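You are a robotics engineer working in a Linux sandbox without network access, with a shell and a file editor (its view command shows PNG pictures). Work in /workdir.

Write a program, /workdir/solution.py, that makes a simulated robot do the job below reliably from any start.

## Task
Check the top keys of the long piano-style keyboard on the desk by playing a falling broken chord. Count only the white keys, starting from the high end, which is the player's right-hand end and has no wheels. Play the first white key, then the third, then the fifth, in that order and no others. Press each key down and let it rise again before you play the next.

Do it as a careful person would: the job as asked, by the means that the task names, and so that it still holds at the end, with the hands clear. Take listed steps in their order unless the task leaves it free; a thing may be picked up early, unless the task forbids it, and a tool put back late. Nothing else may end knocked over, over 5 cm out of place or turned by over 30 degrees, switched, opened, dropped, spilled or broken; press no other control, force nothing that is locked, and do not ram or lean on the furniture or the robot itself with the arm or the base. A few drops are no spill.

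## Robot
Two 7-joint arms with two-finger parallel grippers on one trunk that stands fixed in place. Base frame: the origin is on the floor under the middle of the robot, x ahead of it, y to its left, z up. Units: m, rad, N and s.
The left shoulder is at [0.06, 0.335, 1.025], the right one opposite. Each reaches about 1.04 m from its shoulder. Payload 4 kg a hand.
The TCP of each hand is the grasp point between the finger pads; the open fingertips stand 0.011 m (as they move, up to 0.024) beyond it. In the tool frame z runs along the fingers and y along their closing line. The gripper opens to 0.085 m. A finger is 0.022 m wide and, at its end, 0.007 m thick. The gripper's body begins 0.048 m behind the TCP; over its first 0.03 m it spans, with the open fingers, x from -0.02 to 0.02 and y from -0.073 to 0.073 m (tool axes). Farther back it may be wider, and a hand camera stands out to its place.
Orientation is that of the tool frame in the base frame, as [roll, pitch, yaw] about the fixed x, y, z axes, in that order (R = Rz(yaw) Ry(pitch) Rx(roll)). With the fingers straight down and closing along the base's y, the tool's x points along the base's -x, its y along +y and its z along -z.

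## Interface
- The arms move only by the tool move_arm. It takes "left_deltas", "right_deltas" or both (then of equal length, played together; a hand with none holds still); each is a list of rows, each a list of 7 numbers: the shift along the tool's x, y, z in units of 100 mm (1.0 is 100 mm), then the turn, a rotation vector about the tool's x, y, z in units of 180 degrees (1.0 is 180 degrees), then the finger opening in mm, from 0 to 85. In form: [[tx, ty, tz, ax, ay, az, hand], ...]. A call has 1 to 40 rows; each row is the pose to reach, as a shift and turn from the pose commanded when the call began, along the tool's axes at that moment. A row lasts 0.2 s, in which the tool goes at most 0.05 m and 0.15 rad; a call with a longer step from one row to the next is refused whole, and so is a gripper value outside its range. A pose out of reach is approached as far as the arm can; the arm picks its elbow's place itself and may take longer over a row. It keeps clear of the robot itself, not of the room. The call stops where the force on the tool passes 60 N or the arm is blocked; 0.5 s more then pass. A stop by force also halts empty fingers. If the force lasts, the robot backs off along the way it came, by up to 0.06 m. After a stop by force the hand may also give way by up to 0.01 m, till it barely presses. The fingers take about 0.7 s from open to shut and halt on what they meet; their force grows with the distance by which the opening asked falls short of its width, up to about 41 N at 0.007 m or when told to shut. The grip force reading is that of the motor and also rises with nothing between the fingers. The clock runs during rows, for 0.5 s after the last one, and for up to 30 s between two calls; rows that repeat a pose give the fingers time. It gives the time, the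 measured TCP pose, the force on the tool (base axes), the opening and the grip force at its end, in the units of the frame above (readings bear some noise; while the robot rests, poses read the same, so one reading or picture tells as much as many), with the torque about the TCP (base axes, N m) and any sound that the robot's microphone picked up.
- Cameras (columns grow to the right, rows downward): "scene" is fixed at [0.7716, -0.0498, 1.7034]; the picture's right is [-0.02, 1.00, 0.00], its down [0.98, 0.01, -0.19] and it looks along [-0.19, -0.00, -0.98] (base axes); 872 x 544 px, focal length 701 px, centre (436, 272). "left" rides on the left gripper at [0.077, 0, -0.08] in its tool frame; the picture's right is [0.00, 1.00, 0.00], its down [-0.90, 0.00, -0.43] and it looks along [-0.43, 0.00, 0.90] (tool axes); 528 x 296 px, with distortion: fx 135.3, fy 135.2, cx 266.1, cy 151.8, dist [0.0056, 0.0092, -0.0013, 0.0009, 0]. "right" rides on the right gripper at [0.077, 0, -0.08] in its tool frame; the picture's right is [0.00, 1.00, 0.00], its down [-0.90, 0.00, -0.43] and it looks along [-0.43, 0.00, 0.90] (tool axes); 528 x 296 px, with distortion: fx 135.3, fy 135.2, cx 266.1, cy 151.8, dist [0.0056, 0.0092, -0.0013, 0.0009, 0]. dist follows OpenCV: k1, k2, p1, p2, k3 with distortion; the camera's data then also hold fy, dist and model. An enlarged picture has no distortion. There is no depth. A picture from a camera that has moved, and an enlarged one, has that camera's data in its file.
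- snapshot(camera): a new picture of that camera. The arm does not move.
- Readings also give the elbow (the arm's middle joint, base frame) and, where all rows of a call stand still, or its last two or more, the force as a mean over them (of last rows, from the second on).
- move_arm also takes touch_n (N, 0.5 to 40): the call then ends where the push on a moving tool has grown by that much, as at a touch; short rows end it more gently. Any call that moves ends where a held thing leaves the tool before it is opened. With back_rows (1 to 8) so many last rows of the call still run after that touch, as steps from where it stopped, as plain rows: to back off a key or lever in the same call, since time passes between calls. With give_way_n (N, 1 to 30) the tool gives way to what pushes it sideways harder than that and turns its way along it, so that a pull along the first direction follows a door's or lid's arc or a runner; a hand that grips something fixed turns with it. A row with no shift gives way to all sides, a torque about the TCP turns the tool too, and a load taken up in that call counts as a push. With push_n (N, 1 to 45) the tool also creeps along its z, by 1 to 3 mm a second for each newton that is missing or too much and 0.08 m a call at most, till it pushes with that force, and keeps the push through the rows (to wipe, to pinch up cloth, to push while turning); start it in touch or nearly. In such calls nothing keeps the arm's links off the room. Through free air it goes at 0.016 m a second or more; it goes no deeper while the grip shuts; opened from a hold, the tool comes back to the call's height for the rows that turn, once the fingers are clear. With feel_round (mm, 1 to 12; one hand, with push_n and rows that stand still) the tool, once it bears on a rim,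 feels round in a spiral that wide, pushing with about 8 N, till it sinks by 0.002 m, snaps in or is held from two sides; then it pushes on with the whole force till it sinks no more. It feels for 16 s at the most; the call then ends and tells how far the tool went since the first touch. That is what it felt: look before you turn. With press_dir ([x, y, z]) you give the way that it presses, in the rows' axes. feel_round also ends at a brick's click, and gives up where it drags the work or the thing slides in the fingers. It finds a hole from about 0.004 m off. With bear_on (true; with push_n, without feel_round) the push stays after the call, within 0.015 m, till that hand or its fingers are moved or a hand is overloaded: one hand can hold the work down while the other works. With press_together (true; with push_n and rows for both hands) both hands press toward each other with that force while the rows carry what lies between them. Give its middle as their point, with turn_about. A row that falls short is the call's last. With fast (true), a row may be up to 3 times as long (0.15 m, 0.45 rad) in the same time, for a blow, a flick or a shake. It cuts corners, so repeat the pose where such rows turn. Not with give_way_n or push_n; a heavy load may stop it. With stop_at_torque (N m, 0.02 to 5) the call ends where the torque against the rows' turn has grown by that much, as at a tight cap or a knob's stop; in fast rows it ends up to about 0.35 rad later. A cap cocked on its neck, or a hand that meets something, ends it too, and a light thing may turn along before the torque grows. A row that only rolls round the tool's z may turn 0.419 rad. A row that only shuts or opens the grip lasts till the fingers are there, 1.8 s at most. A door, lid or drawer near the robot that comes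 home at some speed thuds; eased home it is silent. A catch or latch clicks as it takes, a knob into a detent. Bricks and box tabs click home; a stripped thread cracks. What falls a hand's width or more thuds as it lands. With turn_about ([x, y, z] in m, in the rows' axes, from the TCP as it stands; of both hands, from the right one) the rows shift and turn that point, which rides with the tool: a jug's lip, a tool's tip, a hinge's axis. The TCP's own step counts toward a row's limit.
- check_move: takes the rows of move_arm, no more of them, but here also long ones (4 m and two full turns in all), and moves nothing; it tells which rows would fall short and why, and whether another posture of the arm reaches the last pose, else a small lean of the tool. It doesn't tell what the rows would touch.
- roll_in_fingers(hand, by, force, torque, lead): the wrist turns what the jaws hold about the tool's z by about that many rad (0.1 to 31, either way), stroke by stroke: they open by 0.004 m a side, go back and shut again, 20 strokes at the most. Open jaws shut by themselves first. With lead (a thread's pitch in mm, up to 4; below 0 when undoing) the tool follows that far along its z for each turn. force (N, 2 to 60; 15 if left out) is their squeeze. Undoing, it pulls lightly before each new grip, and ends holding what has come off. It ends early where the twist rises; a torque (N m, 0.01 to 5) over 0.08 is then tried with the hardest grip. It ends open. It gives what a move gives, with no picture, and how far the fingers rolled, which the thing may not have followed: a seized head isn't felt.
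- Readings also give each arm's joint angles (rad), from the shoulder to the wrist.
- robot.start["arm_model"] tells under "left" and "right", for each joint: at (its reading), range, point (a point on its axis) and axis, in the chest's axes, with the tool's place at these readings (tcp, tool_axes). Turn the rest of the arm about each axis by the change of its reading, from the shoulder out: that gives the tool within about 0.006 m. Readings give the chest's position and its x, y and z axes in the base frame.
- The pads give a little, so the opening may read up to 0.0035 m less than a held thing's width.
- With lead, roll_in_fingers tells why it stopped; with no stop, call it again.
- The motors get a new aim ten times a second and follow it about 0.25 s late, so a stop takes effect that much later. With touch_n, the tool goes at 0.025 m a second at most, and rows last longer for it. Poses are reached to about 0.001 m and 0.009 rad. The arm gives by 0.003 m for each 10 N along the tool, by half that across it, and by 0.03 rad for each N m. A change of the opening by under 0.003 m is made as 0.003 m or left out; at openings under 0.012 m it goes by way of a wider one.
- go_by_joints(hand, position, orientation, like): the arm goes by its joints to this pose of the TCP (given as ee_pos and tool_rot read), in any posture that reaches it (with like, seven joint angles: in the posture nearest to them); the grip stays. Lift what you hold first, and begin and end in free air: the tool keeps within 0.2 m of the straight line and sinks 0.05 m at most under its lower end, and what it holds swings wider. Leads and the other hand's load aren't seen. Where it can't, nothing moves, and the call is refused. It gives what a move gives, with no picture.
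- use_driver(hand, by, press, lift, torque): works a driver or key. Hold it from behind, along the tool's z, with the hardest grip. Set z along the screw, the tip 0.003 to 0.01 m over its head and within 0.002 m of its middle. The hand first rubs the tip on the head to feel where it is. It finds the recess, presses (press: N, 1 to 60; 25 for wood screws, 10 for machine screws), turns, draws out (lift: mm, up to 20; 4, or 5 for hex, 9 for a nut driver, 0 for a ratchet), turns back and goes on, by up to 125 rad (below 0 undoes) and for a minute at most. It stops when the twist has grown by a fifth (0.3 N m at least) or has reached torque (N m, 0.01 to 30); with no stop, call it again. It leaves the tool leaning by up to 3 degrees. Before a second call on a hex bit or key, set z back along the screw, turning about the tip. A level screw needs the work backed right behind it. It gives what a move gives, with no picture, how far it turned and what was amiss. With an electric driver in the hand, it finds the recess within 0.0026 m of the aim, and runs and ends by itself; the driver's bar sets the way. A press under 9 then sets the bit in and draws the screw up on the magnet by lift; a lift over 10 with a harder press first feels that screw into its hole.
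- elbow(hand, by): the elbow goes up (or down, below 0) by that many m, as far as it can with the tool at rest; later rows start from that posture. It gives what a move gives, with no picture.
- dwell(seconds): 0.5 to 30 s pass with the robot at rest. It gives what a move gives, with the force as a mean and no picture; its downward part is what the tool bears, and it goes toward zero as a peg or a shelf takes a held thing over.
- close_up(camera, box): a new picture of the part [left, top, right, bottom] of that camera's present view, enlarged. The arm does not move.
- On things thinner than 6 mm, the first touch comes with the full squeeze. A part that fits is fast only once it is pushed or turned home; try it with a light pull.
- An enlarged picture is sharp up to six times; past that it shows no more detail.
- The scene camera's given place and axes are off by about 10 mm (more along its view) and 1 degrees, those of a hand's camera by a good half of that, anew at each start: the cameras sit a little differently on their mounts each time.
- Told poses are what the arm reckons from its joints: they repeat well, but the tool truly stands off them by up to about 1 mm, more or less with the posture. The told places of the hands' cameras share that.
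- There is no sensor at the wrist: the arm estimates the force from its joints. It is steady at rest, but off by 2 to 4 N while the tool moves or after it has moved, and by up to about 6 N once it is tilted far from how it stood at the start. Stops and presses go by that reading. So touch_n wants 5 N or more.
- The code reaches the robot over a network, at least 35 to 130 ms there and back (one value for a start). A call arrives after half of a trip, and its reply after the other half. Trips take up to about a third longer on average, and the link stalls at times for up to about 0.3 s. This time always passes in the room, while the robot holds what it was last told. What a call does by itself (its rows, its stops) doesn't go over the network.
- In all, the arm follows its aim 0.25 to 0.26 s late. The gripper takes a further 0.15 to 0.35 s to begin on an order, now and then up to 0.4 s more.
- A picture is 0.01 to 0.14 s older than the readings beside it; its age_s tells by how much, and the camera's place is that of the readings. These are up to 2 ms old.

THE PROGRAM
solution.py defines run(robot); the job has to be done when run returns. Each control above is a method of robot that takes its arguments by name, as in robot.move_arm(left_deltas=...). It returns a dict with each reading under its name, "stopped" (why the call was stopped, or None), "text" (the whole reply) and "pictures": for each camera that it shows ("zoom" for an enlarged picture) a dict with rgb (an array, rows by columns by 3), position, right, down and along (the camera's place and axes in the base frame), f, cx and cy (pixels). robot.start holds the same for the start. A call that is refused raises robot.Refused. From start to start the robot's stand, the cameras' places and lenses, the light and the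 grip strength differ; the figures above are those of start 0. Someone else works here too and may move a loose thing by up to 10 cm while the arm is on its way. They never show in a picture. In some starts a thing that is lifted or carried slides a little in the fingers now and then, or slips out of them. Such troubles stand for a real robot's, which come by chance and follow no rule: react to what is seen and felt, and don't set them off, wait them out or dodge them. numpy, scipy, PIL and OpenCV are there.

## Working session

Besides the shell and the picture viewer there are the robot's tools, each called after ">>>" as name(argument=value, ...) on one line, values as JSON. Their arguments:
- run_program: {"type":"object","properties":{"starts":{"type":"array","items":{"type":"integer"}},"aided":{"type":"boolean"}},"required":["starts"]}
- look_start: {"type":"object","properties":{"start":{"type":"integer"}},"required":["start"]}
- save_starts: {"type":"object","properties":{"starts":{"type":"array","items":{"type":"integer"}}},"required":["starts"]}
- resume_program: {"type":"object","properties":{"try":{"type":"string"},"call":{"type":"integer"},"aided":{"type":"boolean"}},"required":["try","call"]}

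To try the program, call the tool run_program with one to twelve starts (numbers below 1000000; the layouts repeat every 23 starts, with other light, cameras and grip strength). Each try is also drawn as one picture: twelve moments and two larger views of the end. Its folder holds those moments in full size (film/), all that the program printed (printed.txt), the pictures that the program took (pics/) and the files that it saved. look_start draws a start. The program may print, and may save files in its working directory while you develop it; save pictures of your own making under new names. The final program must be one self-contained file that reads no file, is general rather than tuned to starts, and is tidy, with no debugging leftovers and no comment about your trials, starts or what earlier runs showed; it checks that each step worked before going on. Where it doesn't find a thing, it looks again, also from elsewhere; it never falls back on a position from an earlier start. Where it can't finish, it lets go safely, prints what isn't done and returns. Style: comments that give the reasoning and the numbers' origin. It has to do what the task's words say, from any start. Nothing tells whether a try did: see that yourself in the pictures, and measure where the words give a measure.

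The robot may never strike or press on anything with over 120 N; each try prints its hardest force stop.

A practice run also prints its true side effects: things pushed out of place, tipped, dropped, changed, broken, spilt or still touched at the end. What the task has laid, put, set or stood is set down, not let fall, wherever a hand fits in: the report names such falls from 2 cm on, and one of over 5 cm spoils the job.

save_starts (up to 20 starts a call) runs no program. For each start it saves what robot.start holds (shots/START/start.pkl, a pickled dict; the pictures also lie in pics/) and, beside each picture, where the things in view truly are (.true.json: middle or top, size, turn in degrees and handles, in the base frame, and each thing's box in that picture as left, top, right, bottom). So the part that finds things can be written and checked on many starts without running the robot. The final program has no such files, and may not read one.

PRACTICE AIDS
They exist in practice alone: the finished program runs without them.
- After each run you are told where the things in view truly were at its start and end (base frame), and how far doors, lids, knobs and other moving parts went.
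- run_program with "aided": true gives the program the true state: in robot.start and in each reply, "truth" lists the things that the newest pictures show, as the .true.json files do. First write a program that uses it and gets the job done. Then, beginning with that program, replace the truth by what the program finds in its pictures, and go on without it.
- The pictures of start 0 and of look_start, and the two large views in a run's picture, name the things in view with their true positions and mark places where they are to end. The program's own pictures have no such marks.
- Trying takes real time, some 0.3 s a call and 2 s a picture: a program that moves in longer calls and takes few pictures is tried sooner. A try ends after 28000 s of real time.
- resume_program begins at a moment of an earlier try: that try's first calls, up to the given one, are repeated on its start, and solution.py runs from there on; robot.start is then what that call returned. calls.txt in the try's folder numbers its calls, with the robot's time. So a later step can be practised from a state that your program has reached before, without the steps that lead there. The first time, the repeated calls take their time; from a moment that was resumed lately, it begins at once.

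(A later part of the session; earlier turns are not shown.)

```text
truly, parts that move: C6 piano key turns from 0 (shut) to 3 (open) degrees: -0 at the start, -0 to 3.2 on the way, -0 at the end; A5 piano key turns from 0 (shut) to 3 (open) degrees: -0 at the start, -0 to 3.2 on the way, -0 at the end; F5 piano key turns from 0 (shut) to 3 (open) degrees: -0 at the start, -0 to 3.2 on the way, -0 at the end; Right typing key slides from 0 (shut) to 4 (open) mm: -0 at the start, -0 to -0 on the way, -0 at the end; Down typing key slides from 0 (shut) to 4 (open) mm: -0 at the start, -0 to -0 on the way, -0 at the end; Left typing key slides from 0 (shut) to 4 (open) mm: -0 at the start, -0 to -0 on the way, -0 at the end; PgDn typing key slides from 0 (shut) to 4 (open) mm: -0 at the start, -0 to -0 on the way, -0 at the end; Up typing key slides from 0 (shut) to 4 (open) mm: -0 at the start, -0 to -0 on the way, -0 at the end
Done: played white keys [1, 3, 5] from the high end, and each rose again.

start 111213: the program ran to its end; ended at 68 s after 42 calls; force stops 0; side effects: none; picture: runs/024_start111213/film.png
truly, at the start (base frame, m): C6 piano key middle [0.882, -0.095, 0.791], turned to -0.0 degrees (shut 0.0, open 3.0); A5 piano key middle [0.87, -0.049, 0.791], turned to -0.0 degrees (shut 0.0, open 3.0); F5 piano key middle [0.877, -0.002, 0.791], turned to -0.0 degrees (shut 0.0, open 3.0); Right typing key middle [0.68, 0.181, 0.775], slid to -0.0 (shut 0.0, open 0.004); shortcut pad solo button middle [0.688, -0.208, 0.806], slid to -0.0 (shut 0.0, open 0.002); Down typing key middle [0.681, 0.201, 0.775], slid to -0.0 (shut 0.0, open 0.004); Left typing key middle [0.681, 0.221, 0.775], slid to -0.0 (shut 0.0, open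 0.004); PgDn typing key middle [0.701, 0.18, 0.776], slid to -0.0 (shut 0.0, open 0.004); computer mouse middle [0.67, 0.055, 0.766], turned -82.0 degrees; Up typing key middle [0.701, 0.2, 0.776], slid to -0.0 (shut 0.0, open 0.004); shortcut pad mono button middle [0.688, -0.208, 0.786], slid to -0.0 (shut 0.0, open 0.002); RCtrl typing key middle [0.682, 0.241, 0.775], slid to -0.0 (shut 0.0, open 0.004); shortcut pad mute button middle [0.708, -0.192, 0.806], slid to -0.0 (shut 0.0, open 0.002); PgUp typing key middle [0.721, 0.18, 0.777], slid to -0.0 (shut 0.0, open 0.004); RShift typing key middle [0.702, 0.228, 0.776], slid to -0.0 (shut 0.0, open 0.004); Menu typing key middle [0.682, 0.261, 0.775], slid to -0.0 (shut 0.0, open 0.004)
truly, at the end (base frame, m): C6 piano key middle [0.882, -0.095, 0.791], turned to -0.0 degrees (shut 0.0, open 3.0); A5 piano key middle [0.87, -0.049, 0.791], turned to -0.0 degrees (shut 0.0, open 3.0); F5 piano key middle [0.877, -0.002, 0.791], turned to -0.0 degrees (shut 0.0, open 3.0); Space typing key middle [0.685, 0.353, 0.775], slid to -0.0 (shut 0.0, open 0.004); shortcut pad solo button middle [0.688, -0.208, 0.806], slid to -0.0 (shut 0.0, open 0.002); AltGr typing key middle [0.683, 0.281, 0.775], slid to -0.0 (shut 0.0, open 0.004); Menu typing key middle [0.682, 0.261, 0.775], slid to -0.0 (shut 0.0, open 0.004); RCtrl typing key middle [0.682, 0.241, 0.775], slid to -0.0 (shut 0.0, open 0.004); N typing key middle [0.705, 0.335, 0.776], slid to -0.0 (shut 0.0, open 0.004); M typing key middle [0.704, 0.315, 0.776], slid to -0.0 (shut 0.0, open 0.004); B typing key middle [0.705, 0.355, 0.776], slid to -0.0 (shut 0.0, open 0.004); comma typing key middle [0.704, 0.295, 0.776], slid to -0.0 (shut 0.0, open 0.004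); Alt typing key middle [0.687, 0.428, 0.775], slid to -0.0 (shut 0.0, open 0.004); V typing key middle [0.706, 0.375, 0.776], slid to -0.0 (shut 0.0, open 0.004); dot typing key middle [0.703, 0.275, 0.776], slid to -0.0 (shut 0.0, open 0.004); Left typing key middle [0.681, 0.221, 0.775], slid to -0.0 (shut 0.0, open 0.004)
truly, parts that move: C6 piano key turns from 0 (shut) to 3 (open) degrees: -0 at the start, -0 to 3.2 on the way, -0 at the end; A5 piano key turns from 0 (shut) to 3 (open) degrees: -0 at the start, -0 to 3.2 on the way, -0 at the end; F5 piano key turns from 0 (shut) to 3 (open) degrees: -0 at the start, -0 to 3.2 on the way, -0 at the end; Right typing key slides from 0 (shut) to 4 (open) mm: -0 at the start, -0 to -0 on the way, -0 at the end; shortcut pad solo button slides from 0 (shut) to 2 (open) mm: -0 at the start, -0 to -0 on the way, -0 at the end; Down typing key slides from 0 (shut) to 4 (open) mm: -0 at the start, -0 to -0 on the way, -0 at the end; Left typing key slides from 0 (shut) to 4 (open) mm: -0 at the start, -0 to -0 on the way, -0 at the end; PgDn typing key slides from 0 (shut) to 4 (open) mm: -0 at the start, -0 to -0 on the way, -0 at the end
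Done: played white keys [1, 3, 5] from the high end, and each rose again.

start 299792: the program ran to its end; ended at 64 s after 41 calls; force stops 0; side effects: none; picture: runs/024_start299792/film.png
truly, at the start (base frame, m): C6 piano key middle [0.882, -0.045, 0.791], turned to -0.0 degrees (shut 0.0, open 3.0); A5 piano key middle [0.87, 0.001, 0.791], turned to -0.0 degrees (shut 0.0, open 3.0); F5 piano key middle [0.877, 0.048, 0.791], turned to -0.0 degrees (shut 0.0, open 3.0); Right typing key middle [0.68, 0.231, 0.775], slid to -0.0 (shut 0.0, open 0.004); Down typing key middle [0.681, 0.251, 0.775], slid to -0.0 (shut 0.0, open 0.004); Left typing key middle [0.681, 0.271, 0.775], slid to -0.0 (shut 0.0, open 0.004); RCtrl typing key middle [0.682, 0.291, 0.775], slid to -0.0 (shut 0.0, open 0.004); shortcut pad solo button middle [0.688, -0.158, 0.806], slid to -0.0 (shut 0.0, open 0.002); Menu typing key middle [0.682, 0.311, 0.775], slid to -0.0 (shut 0.0, open 0.004); PgDn typing key middle [0.701, 0.23, 0.776], slid to -0.0 (shut 0.0, open 0.004); Up typing key middle [0.701, 0.25, 0.776], slid to -0.0 (shut 0.0, open 0.004); AltGr typing key middle [0.683, 0.331, 0.775], slid to -0.0 (shut 0.0, open 0.004); RShift typing key middle [0.702, 0.278, 0.776], slid to -0.0 (shut 0.0, open 0.004); slash typing key middle [0.703, 0.305, 0.776], slid to -0.0 (shut 0.0, open 0.004); shortcut pad mute button middle [0.708, -0.142, 0.806], slid to -0.0 (shut 0.0, open 0.002); shortcut pad mono button middle [0.688, -0.158, 0.786], slid to -0.0 (shut 0.0, open 0.002)
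truly, at the end (base frame, m): C6 piano key middle [0.882, -0.045, 0.791], turned to -0.0 degrees (shut 0.0, open 3.0); A5 piano key middle [0.87, 0.001, 0.791], turned to -0.0 degrees (shut 0.0, open 3.0); F5 piano key middle [0.877, 0.048, 0.791], turned to -0.0 degrees (shut 0.0, open 3.0); AltGr typing key middle [0.683, 0.331, 0.775], slid to -0.0 (shut 0.0, open 0.004); Menu typing key middle [0.682, 0.311, 0.775], slid to -0.0 (shut 0.0, open 0.004); RCtrl typing key middle [0.682, 0.291, 0.775], slid to -0.0 (shut 0.0, open 0.004); Left typing key middle [0.681, 0.271, 0.775], slid to -0.0 (shut 0.0, open 0.004); Space typing key middle [0.685, 0.403, 0.775], slid to -0.0 (shut 0.0, open 0.004); Down typing key middle [0.681, 0.251, 0.775], slid to -0.0 (shut 0.0, open 0.004); dot typing key middle [0.703, 0.325, 0.776], slid to -0.0 (shut 0.0, open 0.004); comma typing key middle [0.704, 0.345, 0.776], slid to -0.0 (shut 0.0, open 0.004); slash typing key middle [0.703, 0.305, 0.776], slid to -0.0 (shut 0.0, open 0.004); Right typing key middle [0.68, 0.231, 0.775], slid to -0.0 (shut 0.0, open 0.004); M typing key middle [0.704, 0.365, 0.776], slid to -0.0 (shut 0.0, open 0.004); RShift typing key middle [0.702, 0.278, 0.776], slid to -0.0 (shut 0.0, open 0.004); Up typing key middle [0.701, 0.25, 0.776], slid to -0.0 (shut 0.0, open 0.004)
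truly, parts that move: C6 piano key turns from 0 (shut) to 3 (open) degrees: -0 at the start, -0 to 3.2 on the way, -0 at the end; A5 piano key turns from 0 (shut) to 3 (open) degrees: -0 at the start, -0 to 3.2 on the way, -0 at the end; F5 piano key turns from 0 (shut) to 3 (open) degrees: -0 at the start, -0 to 3.2 on the way, -0 at the end; Right typing key slides from 0 (shut) to 4 (open) mm: -0 at the start, -0 to -0 on the way, -0 at the end; Down typing key slides from 0 (shut) to 4 (open) mm: -0 at the start, -0 to -0 on the way, -0 at the end; Left typing key slides from 0 (shut) to 4 (open) mm: -0 at the start, -0 to -0 on the way, -0 at the end; RCtrl typing key slides from 0 (shut) to 4 (open) mm: -0 at the start, -0 to -0 on the way, -0 at the end; shortcut pad solo button slides from 0 (shut) to 2 (open) mm: -0 at the start, -0 to -0 on the way, -0 at the end
Done: played white keys [1, 3, 5] from the high end, and each rose again.

start 373737: the program ran to its end; ended at 63 s after 40 calls; force stops 0; side effects: none; picture: runs/024_start373737/film.png
truly, at the start (base frame, m): C6 piano key middle [0.882, -0.045, 0.791], turned to -0.0 degrees (shut 0.0, open 3.0); A5 piano key middle [0.87, 0.001, 0.791], turned to -0.0 degrees (shut 0.0, open 3.0); F5 piano key middle [0.877, 0.048, 0.791], turned to -0.0 degrees (shut 0.0, open 3.0); shortcut pad solo button middle [0.688, -0.158, 0.806], slid to -0.0 (shut 0.0, open 0.002); Right typing key middle [0.68, 0.231, 0.775], slid to -0.0 (shut 0.0, open 0.004); Down typing key middle [0.681, 0.251, 0.775], slid to -0.0 (shut 0.0, open 0.004); Left typing key middle [0.681, 0.271, 0.775], slid to -0.0 (shut 0.0, open 0.004); computer mouse middle [0.67, 0.105, 0.766], turned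 -82.0 degrees; PgDn typing key middle [0.701, 0.23, 0.776], slid to -0.0 (shut 0.0, open 0.004); shortcut pad mono button middle [0.688, -0.158, 0.786], slid to -0.0 (shut 0.0, open 0.002); Up typing key middle [0.701, 0.25, 0.776], slid to -0.0 (shut 0.0, open 0.004); RCtrl typing key middle [0.682, 0.291, 0.775], slid to -0.0 (shut 0.0, open 0.004); shortcut pad mute button middle [0.708, -0.142, 0.806], slid to -0.0 (shut 0.0, open 0.002); RShift typing key middle [0.702, 0.278, 0.776], slid to -0.0 (shut 0.0, open 0.004); PgUp typing key middle [0.721, 0.23, 0.777], slid to -0.0 (shut 0.0, open 0.004); Menu typing key middle [0.682, 0.311, 0.775], slid to -0.0 (shut 0.0, open 0.004)
truly, at the end (base frame, m): C6 piano key middle [0.882, -0.045, 0.791], turned to -0.0 degrees (shut 0.0, open 3.0); A5 piano key middle [0.87, 0.001, 0.791], turned to -0.0 degrees (shut 0.0, open 3.0); F5 piano key middle [0.877, 0.048, 0.791], turned to -0.0 degrees (shut 0.0, open 3.0); AltGr typing key middle [0.683, 0.331, 0.775], slid to -0.0 (shut 0.0, open 0.004); Menu typing key middle [0.682, 0.311, 0.775], slid to -0.0 (shut 0.0, open 0.004); RCtrl typing key middle [0.682, 0.291, 0.775], slid to -0.0 (shut 0.0, open 0.004); Left typing key middle [0.681, 0.271, 0.775], slid to -0.0 (shut 0.0, open 0.004); Space typing key middle [0.685, 0.403, 0.775], slid to -0.0 (shut 0.0, open 0.004); Down typing key middle [0.681, 0.251, 0.775], slid to -0.0 (shut 0.0, open 0.004); dot typing key middle [0.703, 0.325, 0.776], slid to -0.0 (shut 0.0, open 0.004); comma typing key middle [0.704, 0.345, 0.776], slid to -0.0 (shut 0.0, open 0.004); slash typing key middle [0.703, 0.305, 0.776], slid to -0.0 (shut 0.0, open 0.004); Right typing key middle [0.68, 0.231, 0.775], slid to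 -0.0 (shut 0.0, open 0.004); RShift typing key middle [0.702, 0.278, 0.776], slid to -0.0 (shut 0.0, open 0.004); N typing key middle [0.705, 0.385, 0.776], slid to -0.0 (shut 0.0, open 0.004); B typing key middle [0.705, 0.405, 0.776], slid to -0.0 (shut 0.0, open 0.004)
truly, parts that move: C6 piano key turns from 0 (shut) to 3 (open) degrees: -0 at the start, -0 to 3.2 on the way, -0 at the end; A5 piano key turns from 0 (shut) to 3 (open) degrees: -0 at the start, -0 to 3.2 on the way, -0 at the end; F5 piano key turns from 0 (shut) to 3 (open) degrees: -0 at the start, -0 to 3.2 on the way, -0 at the end; shortcut pad solo button slides from 0 (shut) to 2 (open) mm: -0 at the start, -0 to -0 on the way, -0 at the end; Right typing key slides from 0 (shut) to 4 (open) mm: -0 at the start, -0 to -0 on the way, -0 at the end; Down typing key slides from 0 (shut) to 4 (open) mm: -0 at the start, -0 to -0 on the way, -0 at the end; Left typing key slides from 0 (shut) to 4 (open) mm: -0 at the start, -0 to -0 on the way, -0 at the end; PgDn typing key slides from 0 (shut) to 4 (open) mm: -0 at the start, -0 to -0 on the way, -0 at the end
Done: played white keys [1, 3, 5] from the high end, and each rose again.

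start 561234: the program ran to its end; ended at 63 s after 40 calls; force stops 0; side effects: none; picture: runs/024_start561234/film.png
truly, at the start (base frame, m): C6 piano key middle [0.882, -0.095, 0.791], turned to -0.0 degrees (shut 0.0, open 3.0); A5 piano key middle [0.87, -0.049, 0.791], turned to -0.0 degrees (shut 0.0, open 3.0); F5 piano key middle [0.877, -0.002, 0.791], turned to -0.0 degrees (shut 0.0, open 3.0); shortcut pad solo button middle [0.688, -0.208, 0.806], slid to -0.0 (shut 0.0, open 0.002); shortcut pad mono button middle [0.688, -0.208, 0.786], slid to -0.0 (shut 0.0, open 0.002); shortcut pad mute button middle [0.708, -0.192, 0.806], slid to -0.0 (shut 0.0, open 0.002); shortcut pad next button middle [0.688, -0.208, 0.766], slid to -0.0 (shut 0.0, open 0.002); shortcut pad new button middle [0.708, -0.192, 0.786], slid to -0.0 (shut 0.0, open 0.002); Right typing key middle [0.68, 0.181, 0.775], slid to -0.0 (shut 0.0, open 0.004); shortcut pad mark button middle [0.729, -0.176, 0.806], slid to -0.0 (shut 0.0, open 0.002); Down typing key middle [0.681, 0.201, 0.775], slid to -0.0 (shut 0.0, open 0.004); Left typing key middle [0.681, 0.221, 0.775], slid to -0.0 (shut 0.0, open 0.004); PgDn typing key middle [0.701, 0.18, 0.776], slid to -0.0 (shut 0.0, open 0.004); shortcut pad back button middle [0.708, -0.192, 0.766], slid to -0.0 (shut 0.0, open 0.002); Up typing key middle [0.701, 0.2, 0.776], slid to -0.0 (shut 0.0, open 0.004); RCtrl typing key middle [0.682, 0.241, 0.775], slid to -0.0 (shut 0.0, open 0.004)
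truly, at the end (base frame, m): C6 piano key middle [0.882, -0.095, 0.791], turned to -0.0 degrees (shut 0.0, open 3.0); A5 piano key middle [0.87, -0.049, 0.791], turned to -0.0 degrees (shut 0.0, open 3.0); F5 piano key middle [0.877, -0.002, 0.791], turned to -0.0 degrees (shut 0.0, open 3.0); Space typing key middle [0.685, 0.353, 0.775], slid to -0.0 (shut 0.0, open 0.004); AltGr typing key middle [0.683, 0.281, 0.775], slid to -0.0 (shut 0.0, open 0.004); shortcut pad solo button middle [0.688, -0.208, 0.806], slid to -0.0 (shut 0.0, open 0.002); Menu typing key middle [0.682, 0.261, 0.775], slid to -0.0 (shut 0.0, open 0.004); RCtrl typing key middle [0.682, 0.241, 0.775], slid to -0.0 (shut 0.0, open 0.004); N typing key middle [0.705, 0.335, 0.776], slid to -0.0 (shut 0.0, open 0.004); M typing key middle [0.704, 0.315, 0.776], slid to -0.0 (shut 0.0, open 0.004); B typing key middle [0.705, 0.355, 0.776], slid to -0.0 (shut 0.0, open 0.004); comma typing key middle [0.704, 0.295, 0.776], slid to -0.0 (shut 0.0, open 0.004); Alt typing key middle [0.687, 0.428, 0.775], slid to -0.0 (shut 0.0, open 0.004); V typing key middle [0.706, 0.375, 0.776], slid to -0.0 (shut 0.0, open 0.004); dot typing key middle [0.703, 0.275, 0.776], slid to -0.0 (shut 0.0, open 0.004); Left typing key middle [0.681, 0.221, 0.775], slid to -0.0 (shut 0.0, open 0.004)
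truly, parts that move: C6 piano key turns from 0 (shut) to 3 (open) degrees: -0 at the start, -0 to 3.2 on the way, -0 at the end; A5 piano key turns from 0 (shut) to 3 (open) degrees: -0 at the start, -0 to 3.2 on the way, -0 at the end; F5 piano key turns from 0 (shut) to 3 (open) degrees: -0 at the start, -0 to 3.2 on the way, -0 at the end; shortcut pad solo button slides from 0 (shut) to 2 (open) mm: -0 at the start, -0 to -0 on the way, -0 at the end; shortcut pad mono button slides from 0 (shut) to 2 (open) mm: -0 at the start, -0 to -0 on the way, -0 at the end; shortcut pad mute button slides from 0 (shut) to 2 (open) mm: -0 at the start, -0 to -0 on the way, -0 at the end; shortcut pad next button slides from 0 (shut) to 2 (open) mm: -0 at the start, -0 to -0 on the way, -0 at the end; shortcut pad new button slides from 0 (shut) to 2 (open) mm: -0 at the start, -0 to -0 on the way, -0 at the end
Done: played white keys [1, 3, 5] from the high end, and each rose again.

start 737373: the program ran to its end; ended at 66 s after 40 calls; force stops 0; side effects: none; picture: runs/024_start737373/film.png
truly, at the start (base frame, m): C6 piano key middle [0.882, -0.045, 0.791], turned to -0.0 degrees (shut 0.0, open 3.0); A5 piano key middle [0.87, 0.001, 0.791], turned to -0.0 degrees (shut 0.0, open 3.0); F5 piano key middle [0.877, 0.048, 0.791], turned to -0.0 degrees (shut 0.0, open 3.0); shortcut pad solo button middle [0.688, -0.158, 0.806], slid to -0.0 (shut 0.0, open 0.002); shortcut pad mono button middle [0.688, -0.158, 0.786], slid to -0.0 (shut 0.0, open 0.002); shortcut pad mute button middle [0.708, -0.142, 0.806], slid to -0.0 (shut 0.0, open 0.002); shortcut pad next button middle [0.688, -0.158, 0.766], slid to -0.0 (shut 0.0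, open 0.002); shortcut pad new button middle [0.708, -0.142, 0.786], slid to -0.0 (shut 0.0, open 0.002); shortcut pad mark button middle [0.729, -0.126, 0.806], slid to -0.0 (shut 0.0, open 0.002); shortcut pad middle [0.735, -0.155, 0.789], turned -142.0 degrees; shortcut pad back button middle [0.708, -0.142, 0.766], slid to -0.0 (shut 0.0, open 0.002); Down typing key middle [0.681, 0.251, 0.775], slid to -0.0 (shut 0.0, open 0.004); shortcut pad bounce button middle [0.729, -0.126, 0.786], slid to -0.0 (shut 0.0, open 0.002); Left typing key middle [0.681, 0.271, 0.775], slid to -0.0 (shut 0.0, open 0.004); Right typing key middle [0.68, 0.231, 0.775], slid to -0.0 (shut 0.0, open 0.004); RCtrl typing key middle [0.682, 0.291, 0.775], slid to -0.0 (shut 0.0, open 0.004)
truly, at the end (base frame, m): C6 piano key middle [0.882, -0.045, 0.791], turned to -0.0 degrees (shut 0.0, open 3.0); A5 piano key middle [0.87, 0.001, 0.791], turned to -0.0 degrees (shut 0.0, open 3.0); F5 piano key middle [0.877, 0.048, 0.791], turned to -0.0 degrees (shut 0.0, open 3.0); AltGr typing key middle [0.683, 0.331, 0.775], slid to -0.0 (shut 0.0, open 0.004); Menu typing key middle [0.682, 0.311, 0.775], slid to -0.0 (shut 0.0, open 0.004); RCtrl typing key middle [0.682, 0.291, 0.775], slid to -0.0 (shut 0.0, open 0.004); Left typing key middle [0.681, 0.271, 0.775], slid to -0.0 (shut 0.0, open 0.004); Space typing key middle [0.685, 0.403, 0.775], slid to -0.0 (shut 0.0, open 0.004); Down typing key middle [0.681, 0.251, 0.775], slid to -0.0 (shut 0.0, open 0.004); dot typing key middle [0.703, 0.325, 0.776], slid to -0.0 (shut 0.0, open 0.004); comma typing key middle [0.704, 0.345, 0.776], slid to -0.0 (shut 0.0, open 0.004); slash typing key middle [0.703, 0.305, 0.776], slid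 to -0.0 (shut 0.0, open 0.004); M typing key middle [0.704, 0.365, 0.776], slid to -0.0 (shut 0.0, open 0.004); Right typing key middle [0.68, 0.231, 0.775], slid to -0.0 (shut 0.0, open 0.004); RShift typing key middle [0.702, 0.278, 0.776], slid to -0.0 (shut 0.0, open 0.004); N typing key middle [0.705, 0.385, 0.776], slid to -0.0 (shut 0.0, open 0.004)
truly, parts that move: C6 piano key turns from 0 (shut) to 3 (open) degrees: -0 at the start, -0 to 3.2 on the way, -0 at the end; A5 piano key turns from 0 (shut) to 3 (open) degrees: -0 at the start, -0 to 3.2 on the way, -0 at the end; F5 piano key turns from 0 (shut) to 3 (open) degrees: -0 at the start, -0 to 3.2 on the way, -0 at the end; shortcut pad solo button slides from 0 (shut) to 2 (open) mm: -0 at the start, -0 to -0 on the way, -0 at the end; shortcut pad mono button slides from 0 (shut) to 2 (open) mm: -0 at the start, -0 to -0 on the way, -0 at the end; shortcut pad mute button slides from 0 (shut) to 2 (open) mm: -0 at the start, -0 to -0 on the way, -0 at the end; shortcut pad next button slides from 0 (shut) to 2 (open) mm: -0 at the start, -0 to -0 on the way, -0 at the end; shortcut pad new button slides from 0 (shut) to 2 (open) mm: -0 at the start, -0 to -0 on the way, -0 at the end
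Done: played white keys [1, 3, 5] from the high end, and each rose again.

start 949494: the program ran to its end; ended at 67 s after 40 calls; force stops 0; side effects: none; picture: runs/024_start949494/film.png
truly, at the start (base frame, m): C6 piano key middle [0.882, -0.095, 0.791], turned to -0.0 degrees (shut 0.0, open 3.0); A5 piano key middle [0.87, -0.049, 0.791], turned to -0.0 degrees (shut 0.0, open 3.0); F5 piano key middle [0.877, -0.002, 0.791], turned to -0.0 degrees (shut 0.0, open 3.0); shortcut pad solo button middle [0.688, -0.208, 0.806], slid to -0.0 (shut 0.0, open 0.002); Right typing key middle [0.68, 0.181, 0.775], slid to -0.0 (shut 0.0, open 0.004); Down typing key middle [0.681, 0.201, 0.775], slid to -0.0 (shut 0.0, open 0.004); Left typing key middle [0.681, 0.221, 0.775], slid to -0.0 (shut 0.0, open 0.004); RCtrl typing key middle [0.682, 0.241, 0.775], slid to -0.0 (shut 0.0, open 0.004); PgDn typing key middle [0.701, 0.18, 0.776], slid to -0.0 (shut 0.0, open 0.004); shortcut pad mute button middle [0.708, -0.192, 0.806], slid to -0.0 (shut 0.0, open 0.002); shortcut pad mono button middle [0.688, -0.208, 0.786], slid to -0.0 (shut 0.0, open 0.002); Up typing key middle [0.701, 0.2, 0.776], slid to -0.0 (shut 0.0, open 0.004); Menu typing key middle [0.682, 0.261, 0.775], slid to -0.0 (shut 0.0, open 0.004); RShift typing key middle [0.702, 0.228, 0.776], slid to -0.0 (shut 0.0, open 0.004); AltGr typing key middle [0.683, 0.281, 0.775], slid to -0.0 (shut 0.0, open 0.004); PgUp typing key middle [0.721, 0.18, 0.777], slid to -0.0 (shut 0.0, open 0.004)
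truly, at the end (base frame, m): C6 piano key middle [0.882, -0.095, 0.791], turned to -0.0 degrees (shut 0.0, open 3.0); A5 piano key middle [0.87, -0.049, 0.791], turned to -0.0 degrees (shut 0.0, open 3.0); F5 piano key middle [0.877, -0.002, 0.791], turned to -0.0 degrees (shut 0.0, open 3.0); Space typing key middle [0.685, 0.353, 0.775], slid to -0.0 (shut 0.0, open 0.004); shortcut pad solo button middle [0.688, -0.208, 0.806], slid to -0.0 (shut 0.0, open 0.002); AltGr typing key middle [0.683, 0.281, 0.775], slid to -0.0 (shut 0.0, open 0.004); Menu typing key middle [0.682, 0.261, 0.775], slid to -0.0 (shut 0.0, open 0.004); RCtrl typing key middle [0.682, 0.241, 0.775], slid to -0.0 (shut 0.0, open 0.004); N typing key middle [0.705, 0.335, 0.776], slid to -0.0 (shut 0.0, open 0.004); M typing key middle [0.704, 0.315, 0.776], slid to -0.0 (shut 0.0, open 0.004); B typing key middle [0.705, 0.355, 0.776], slid to -0.0 (shut 0.0, open 0.004); comma typing key middle [0.704, 0.295, 0.776], slid to -0.0 (shut 0.0, open 0.004); Alt typing key middle [0.687, 0.428, 0.775], slid to -0.0 (shut 0.0, open 0.004); V typing key middle [0.706, 0.375, 0.776], slid to -0.0 (shut 0.0, open 0.004); dot typing key middle [0.703, 0.275, 0.776], slid to -0.0 (shut 0.0, open 0.004); Left typing key middle [0.681, 0.221, 0.775], slid to -0.0 (shut 0.0, open 0.004)
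truly, parts that move: C6 piano key turns from 0 (shut) to 3 (open) degrees: -0 at the start, -0 to 3.2 on the way, -0 at the end; A5 piano key turns from 0 (shut) to 3 (open) degrees: -0 at the start, -0 to 3.2 on the way, -0 at the end; F5 piano key turns from 0 (shut) to 3 (open) degrees: -0 at the start, -0 to 3.2 on the way, -0 at the end; shortcut pad solo button slides from 0 (shut) to 2 (open) mm: -0 at the start, -0 to -0 on the way, -0 at the end; Right typing key slides from 0 (shut) to 4 (open) mm: -0 at the start, -0 to -0 on the way, -0 at the end; Down typing key slides from 0 (shut) to 4 (open) mm: -0 at the start, -0 to -0 on the way, -0 at the end; Left typing key slides from 0 (shut) to 4 (open) mm: -0 at the start, -0 to -0 on the way, -0 at the end; RCtrl typing key slides from 0 (shut) to 4 (open) mm: -0 at the start, -0 to -0 on the way, -0 at the end
Done: played white keys [1, 3, 5] from the high end, and each rose again.
```

```bash
cd /workdir && cmp solution.py runs/024_start47261/solution.py && cmp solution.py runs/023_start41/solution.py && echo "tested file = final file"; grep -nE "open\(|truth|pickle|imwrite|start [0-9]" solution.py; python - <<'E'
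import glob
from PIL import Image, ImageDraw
fs=sorted(glob.glob('runs/024_start47261/pics/*_zoom.png'))
W,H=420,236
im=Image.new('RGB',(W*3,H*((len(fs)+2)//3)))
for i,f in enumerate(fs):
    t=Image.open(f).convert('RGB').resize((W,H)); ImageDraw.Draw(t).text((4,4),f.split('/')[-1],fill=(255,255,0))
    im.paste(t,((i%3)*W,(i//3)*H))
im.save('/tmp/seq.png')
E
cat runs/024_start47261/calls.txt | tr '\n' ';'
```

```text
tested file = final file
1 2.1 s move_arm;2 4.1 s move_arm;3 4.1 s snapshot;4 16.5 s go_by_joints;5 20.3 s move_arm;6 21.3 s dwell;7 21.4 s close_up;8 24.7 s move_arm;9 25.8 s dwell;10 25.9 s close_up;11 27.1 s move_arm;12 28.2 s dwell;13 28.3 s close_up;14 31.3 s move_arm;15 32.4 s dwell;16 32.4 s close_up;17 34.4 s move_arm;18 37.8 s move_arm;19 39.9 s move_arm;20 41.9 s move_arm;21 42.9 s dwell;22 43.0 s close_up;23 43.8 s move_arm;24 44.9 s dwell;25 44.9 s close_up;26 46.7 s move_arm;27 47.6 s move_arm;28 51.0 s move_arm;29 53.2 s move_arm;30 54.5 s move_arm;31 55.6 s dwell;32 55.6 s close_up;33 56.4 s move_arm;34 57.5 s dwell;35 57.5 s close_up;36 58.6 s move_arm;37 62.0 s move_arm;38 63.3 s move_arm;39 64.5 s move_arm;40 65.6 s dwell;41 65.6 s close_up;42 66.8 s move_arm;43 68.3 s move_arm;44 71.5 s move_arm;
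```

View /tmp/seq.png

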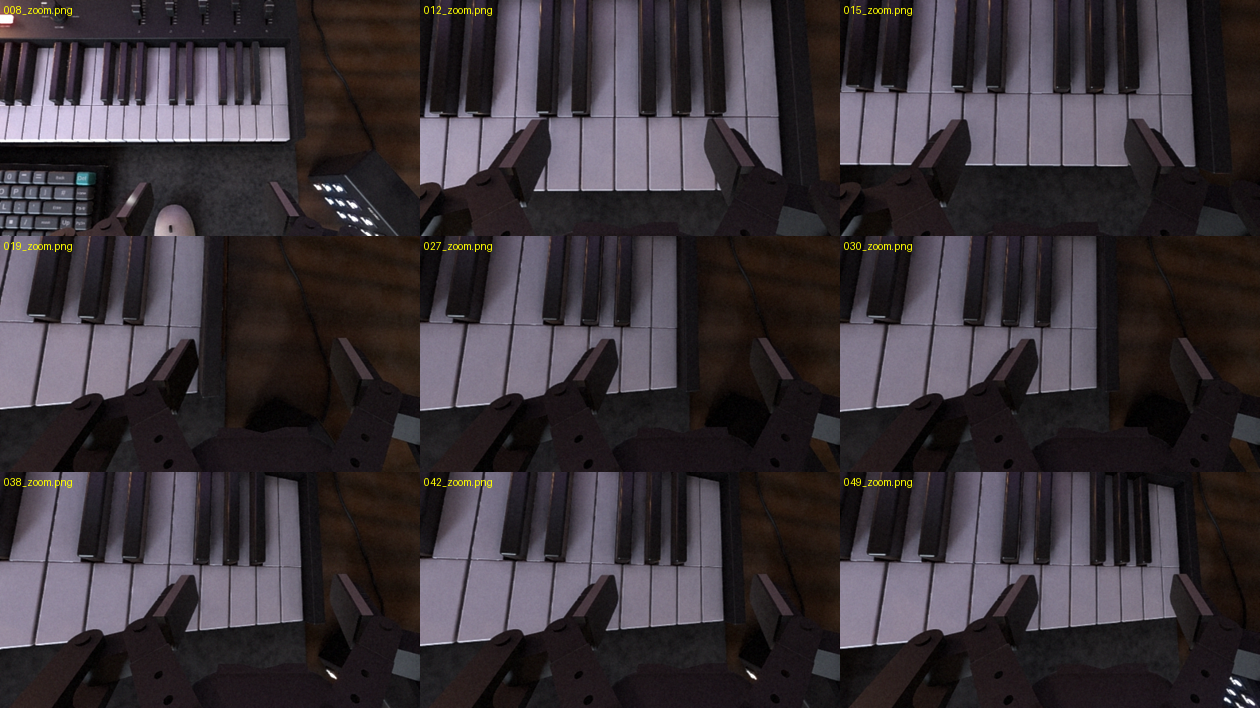

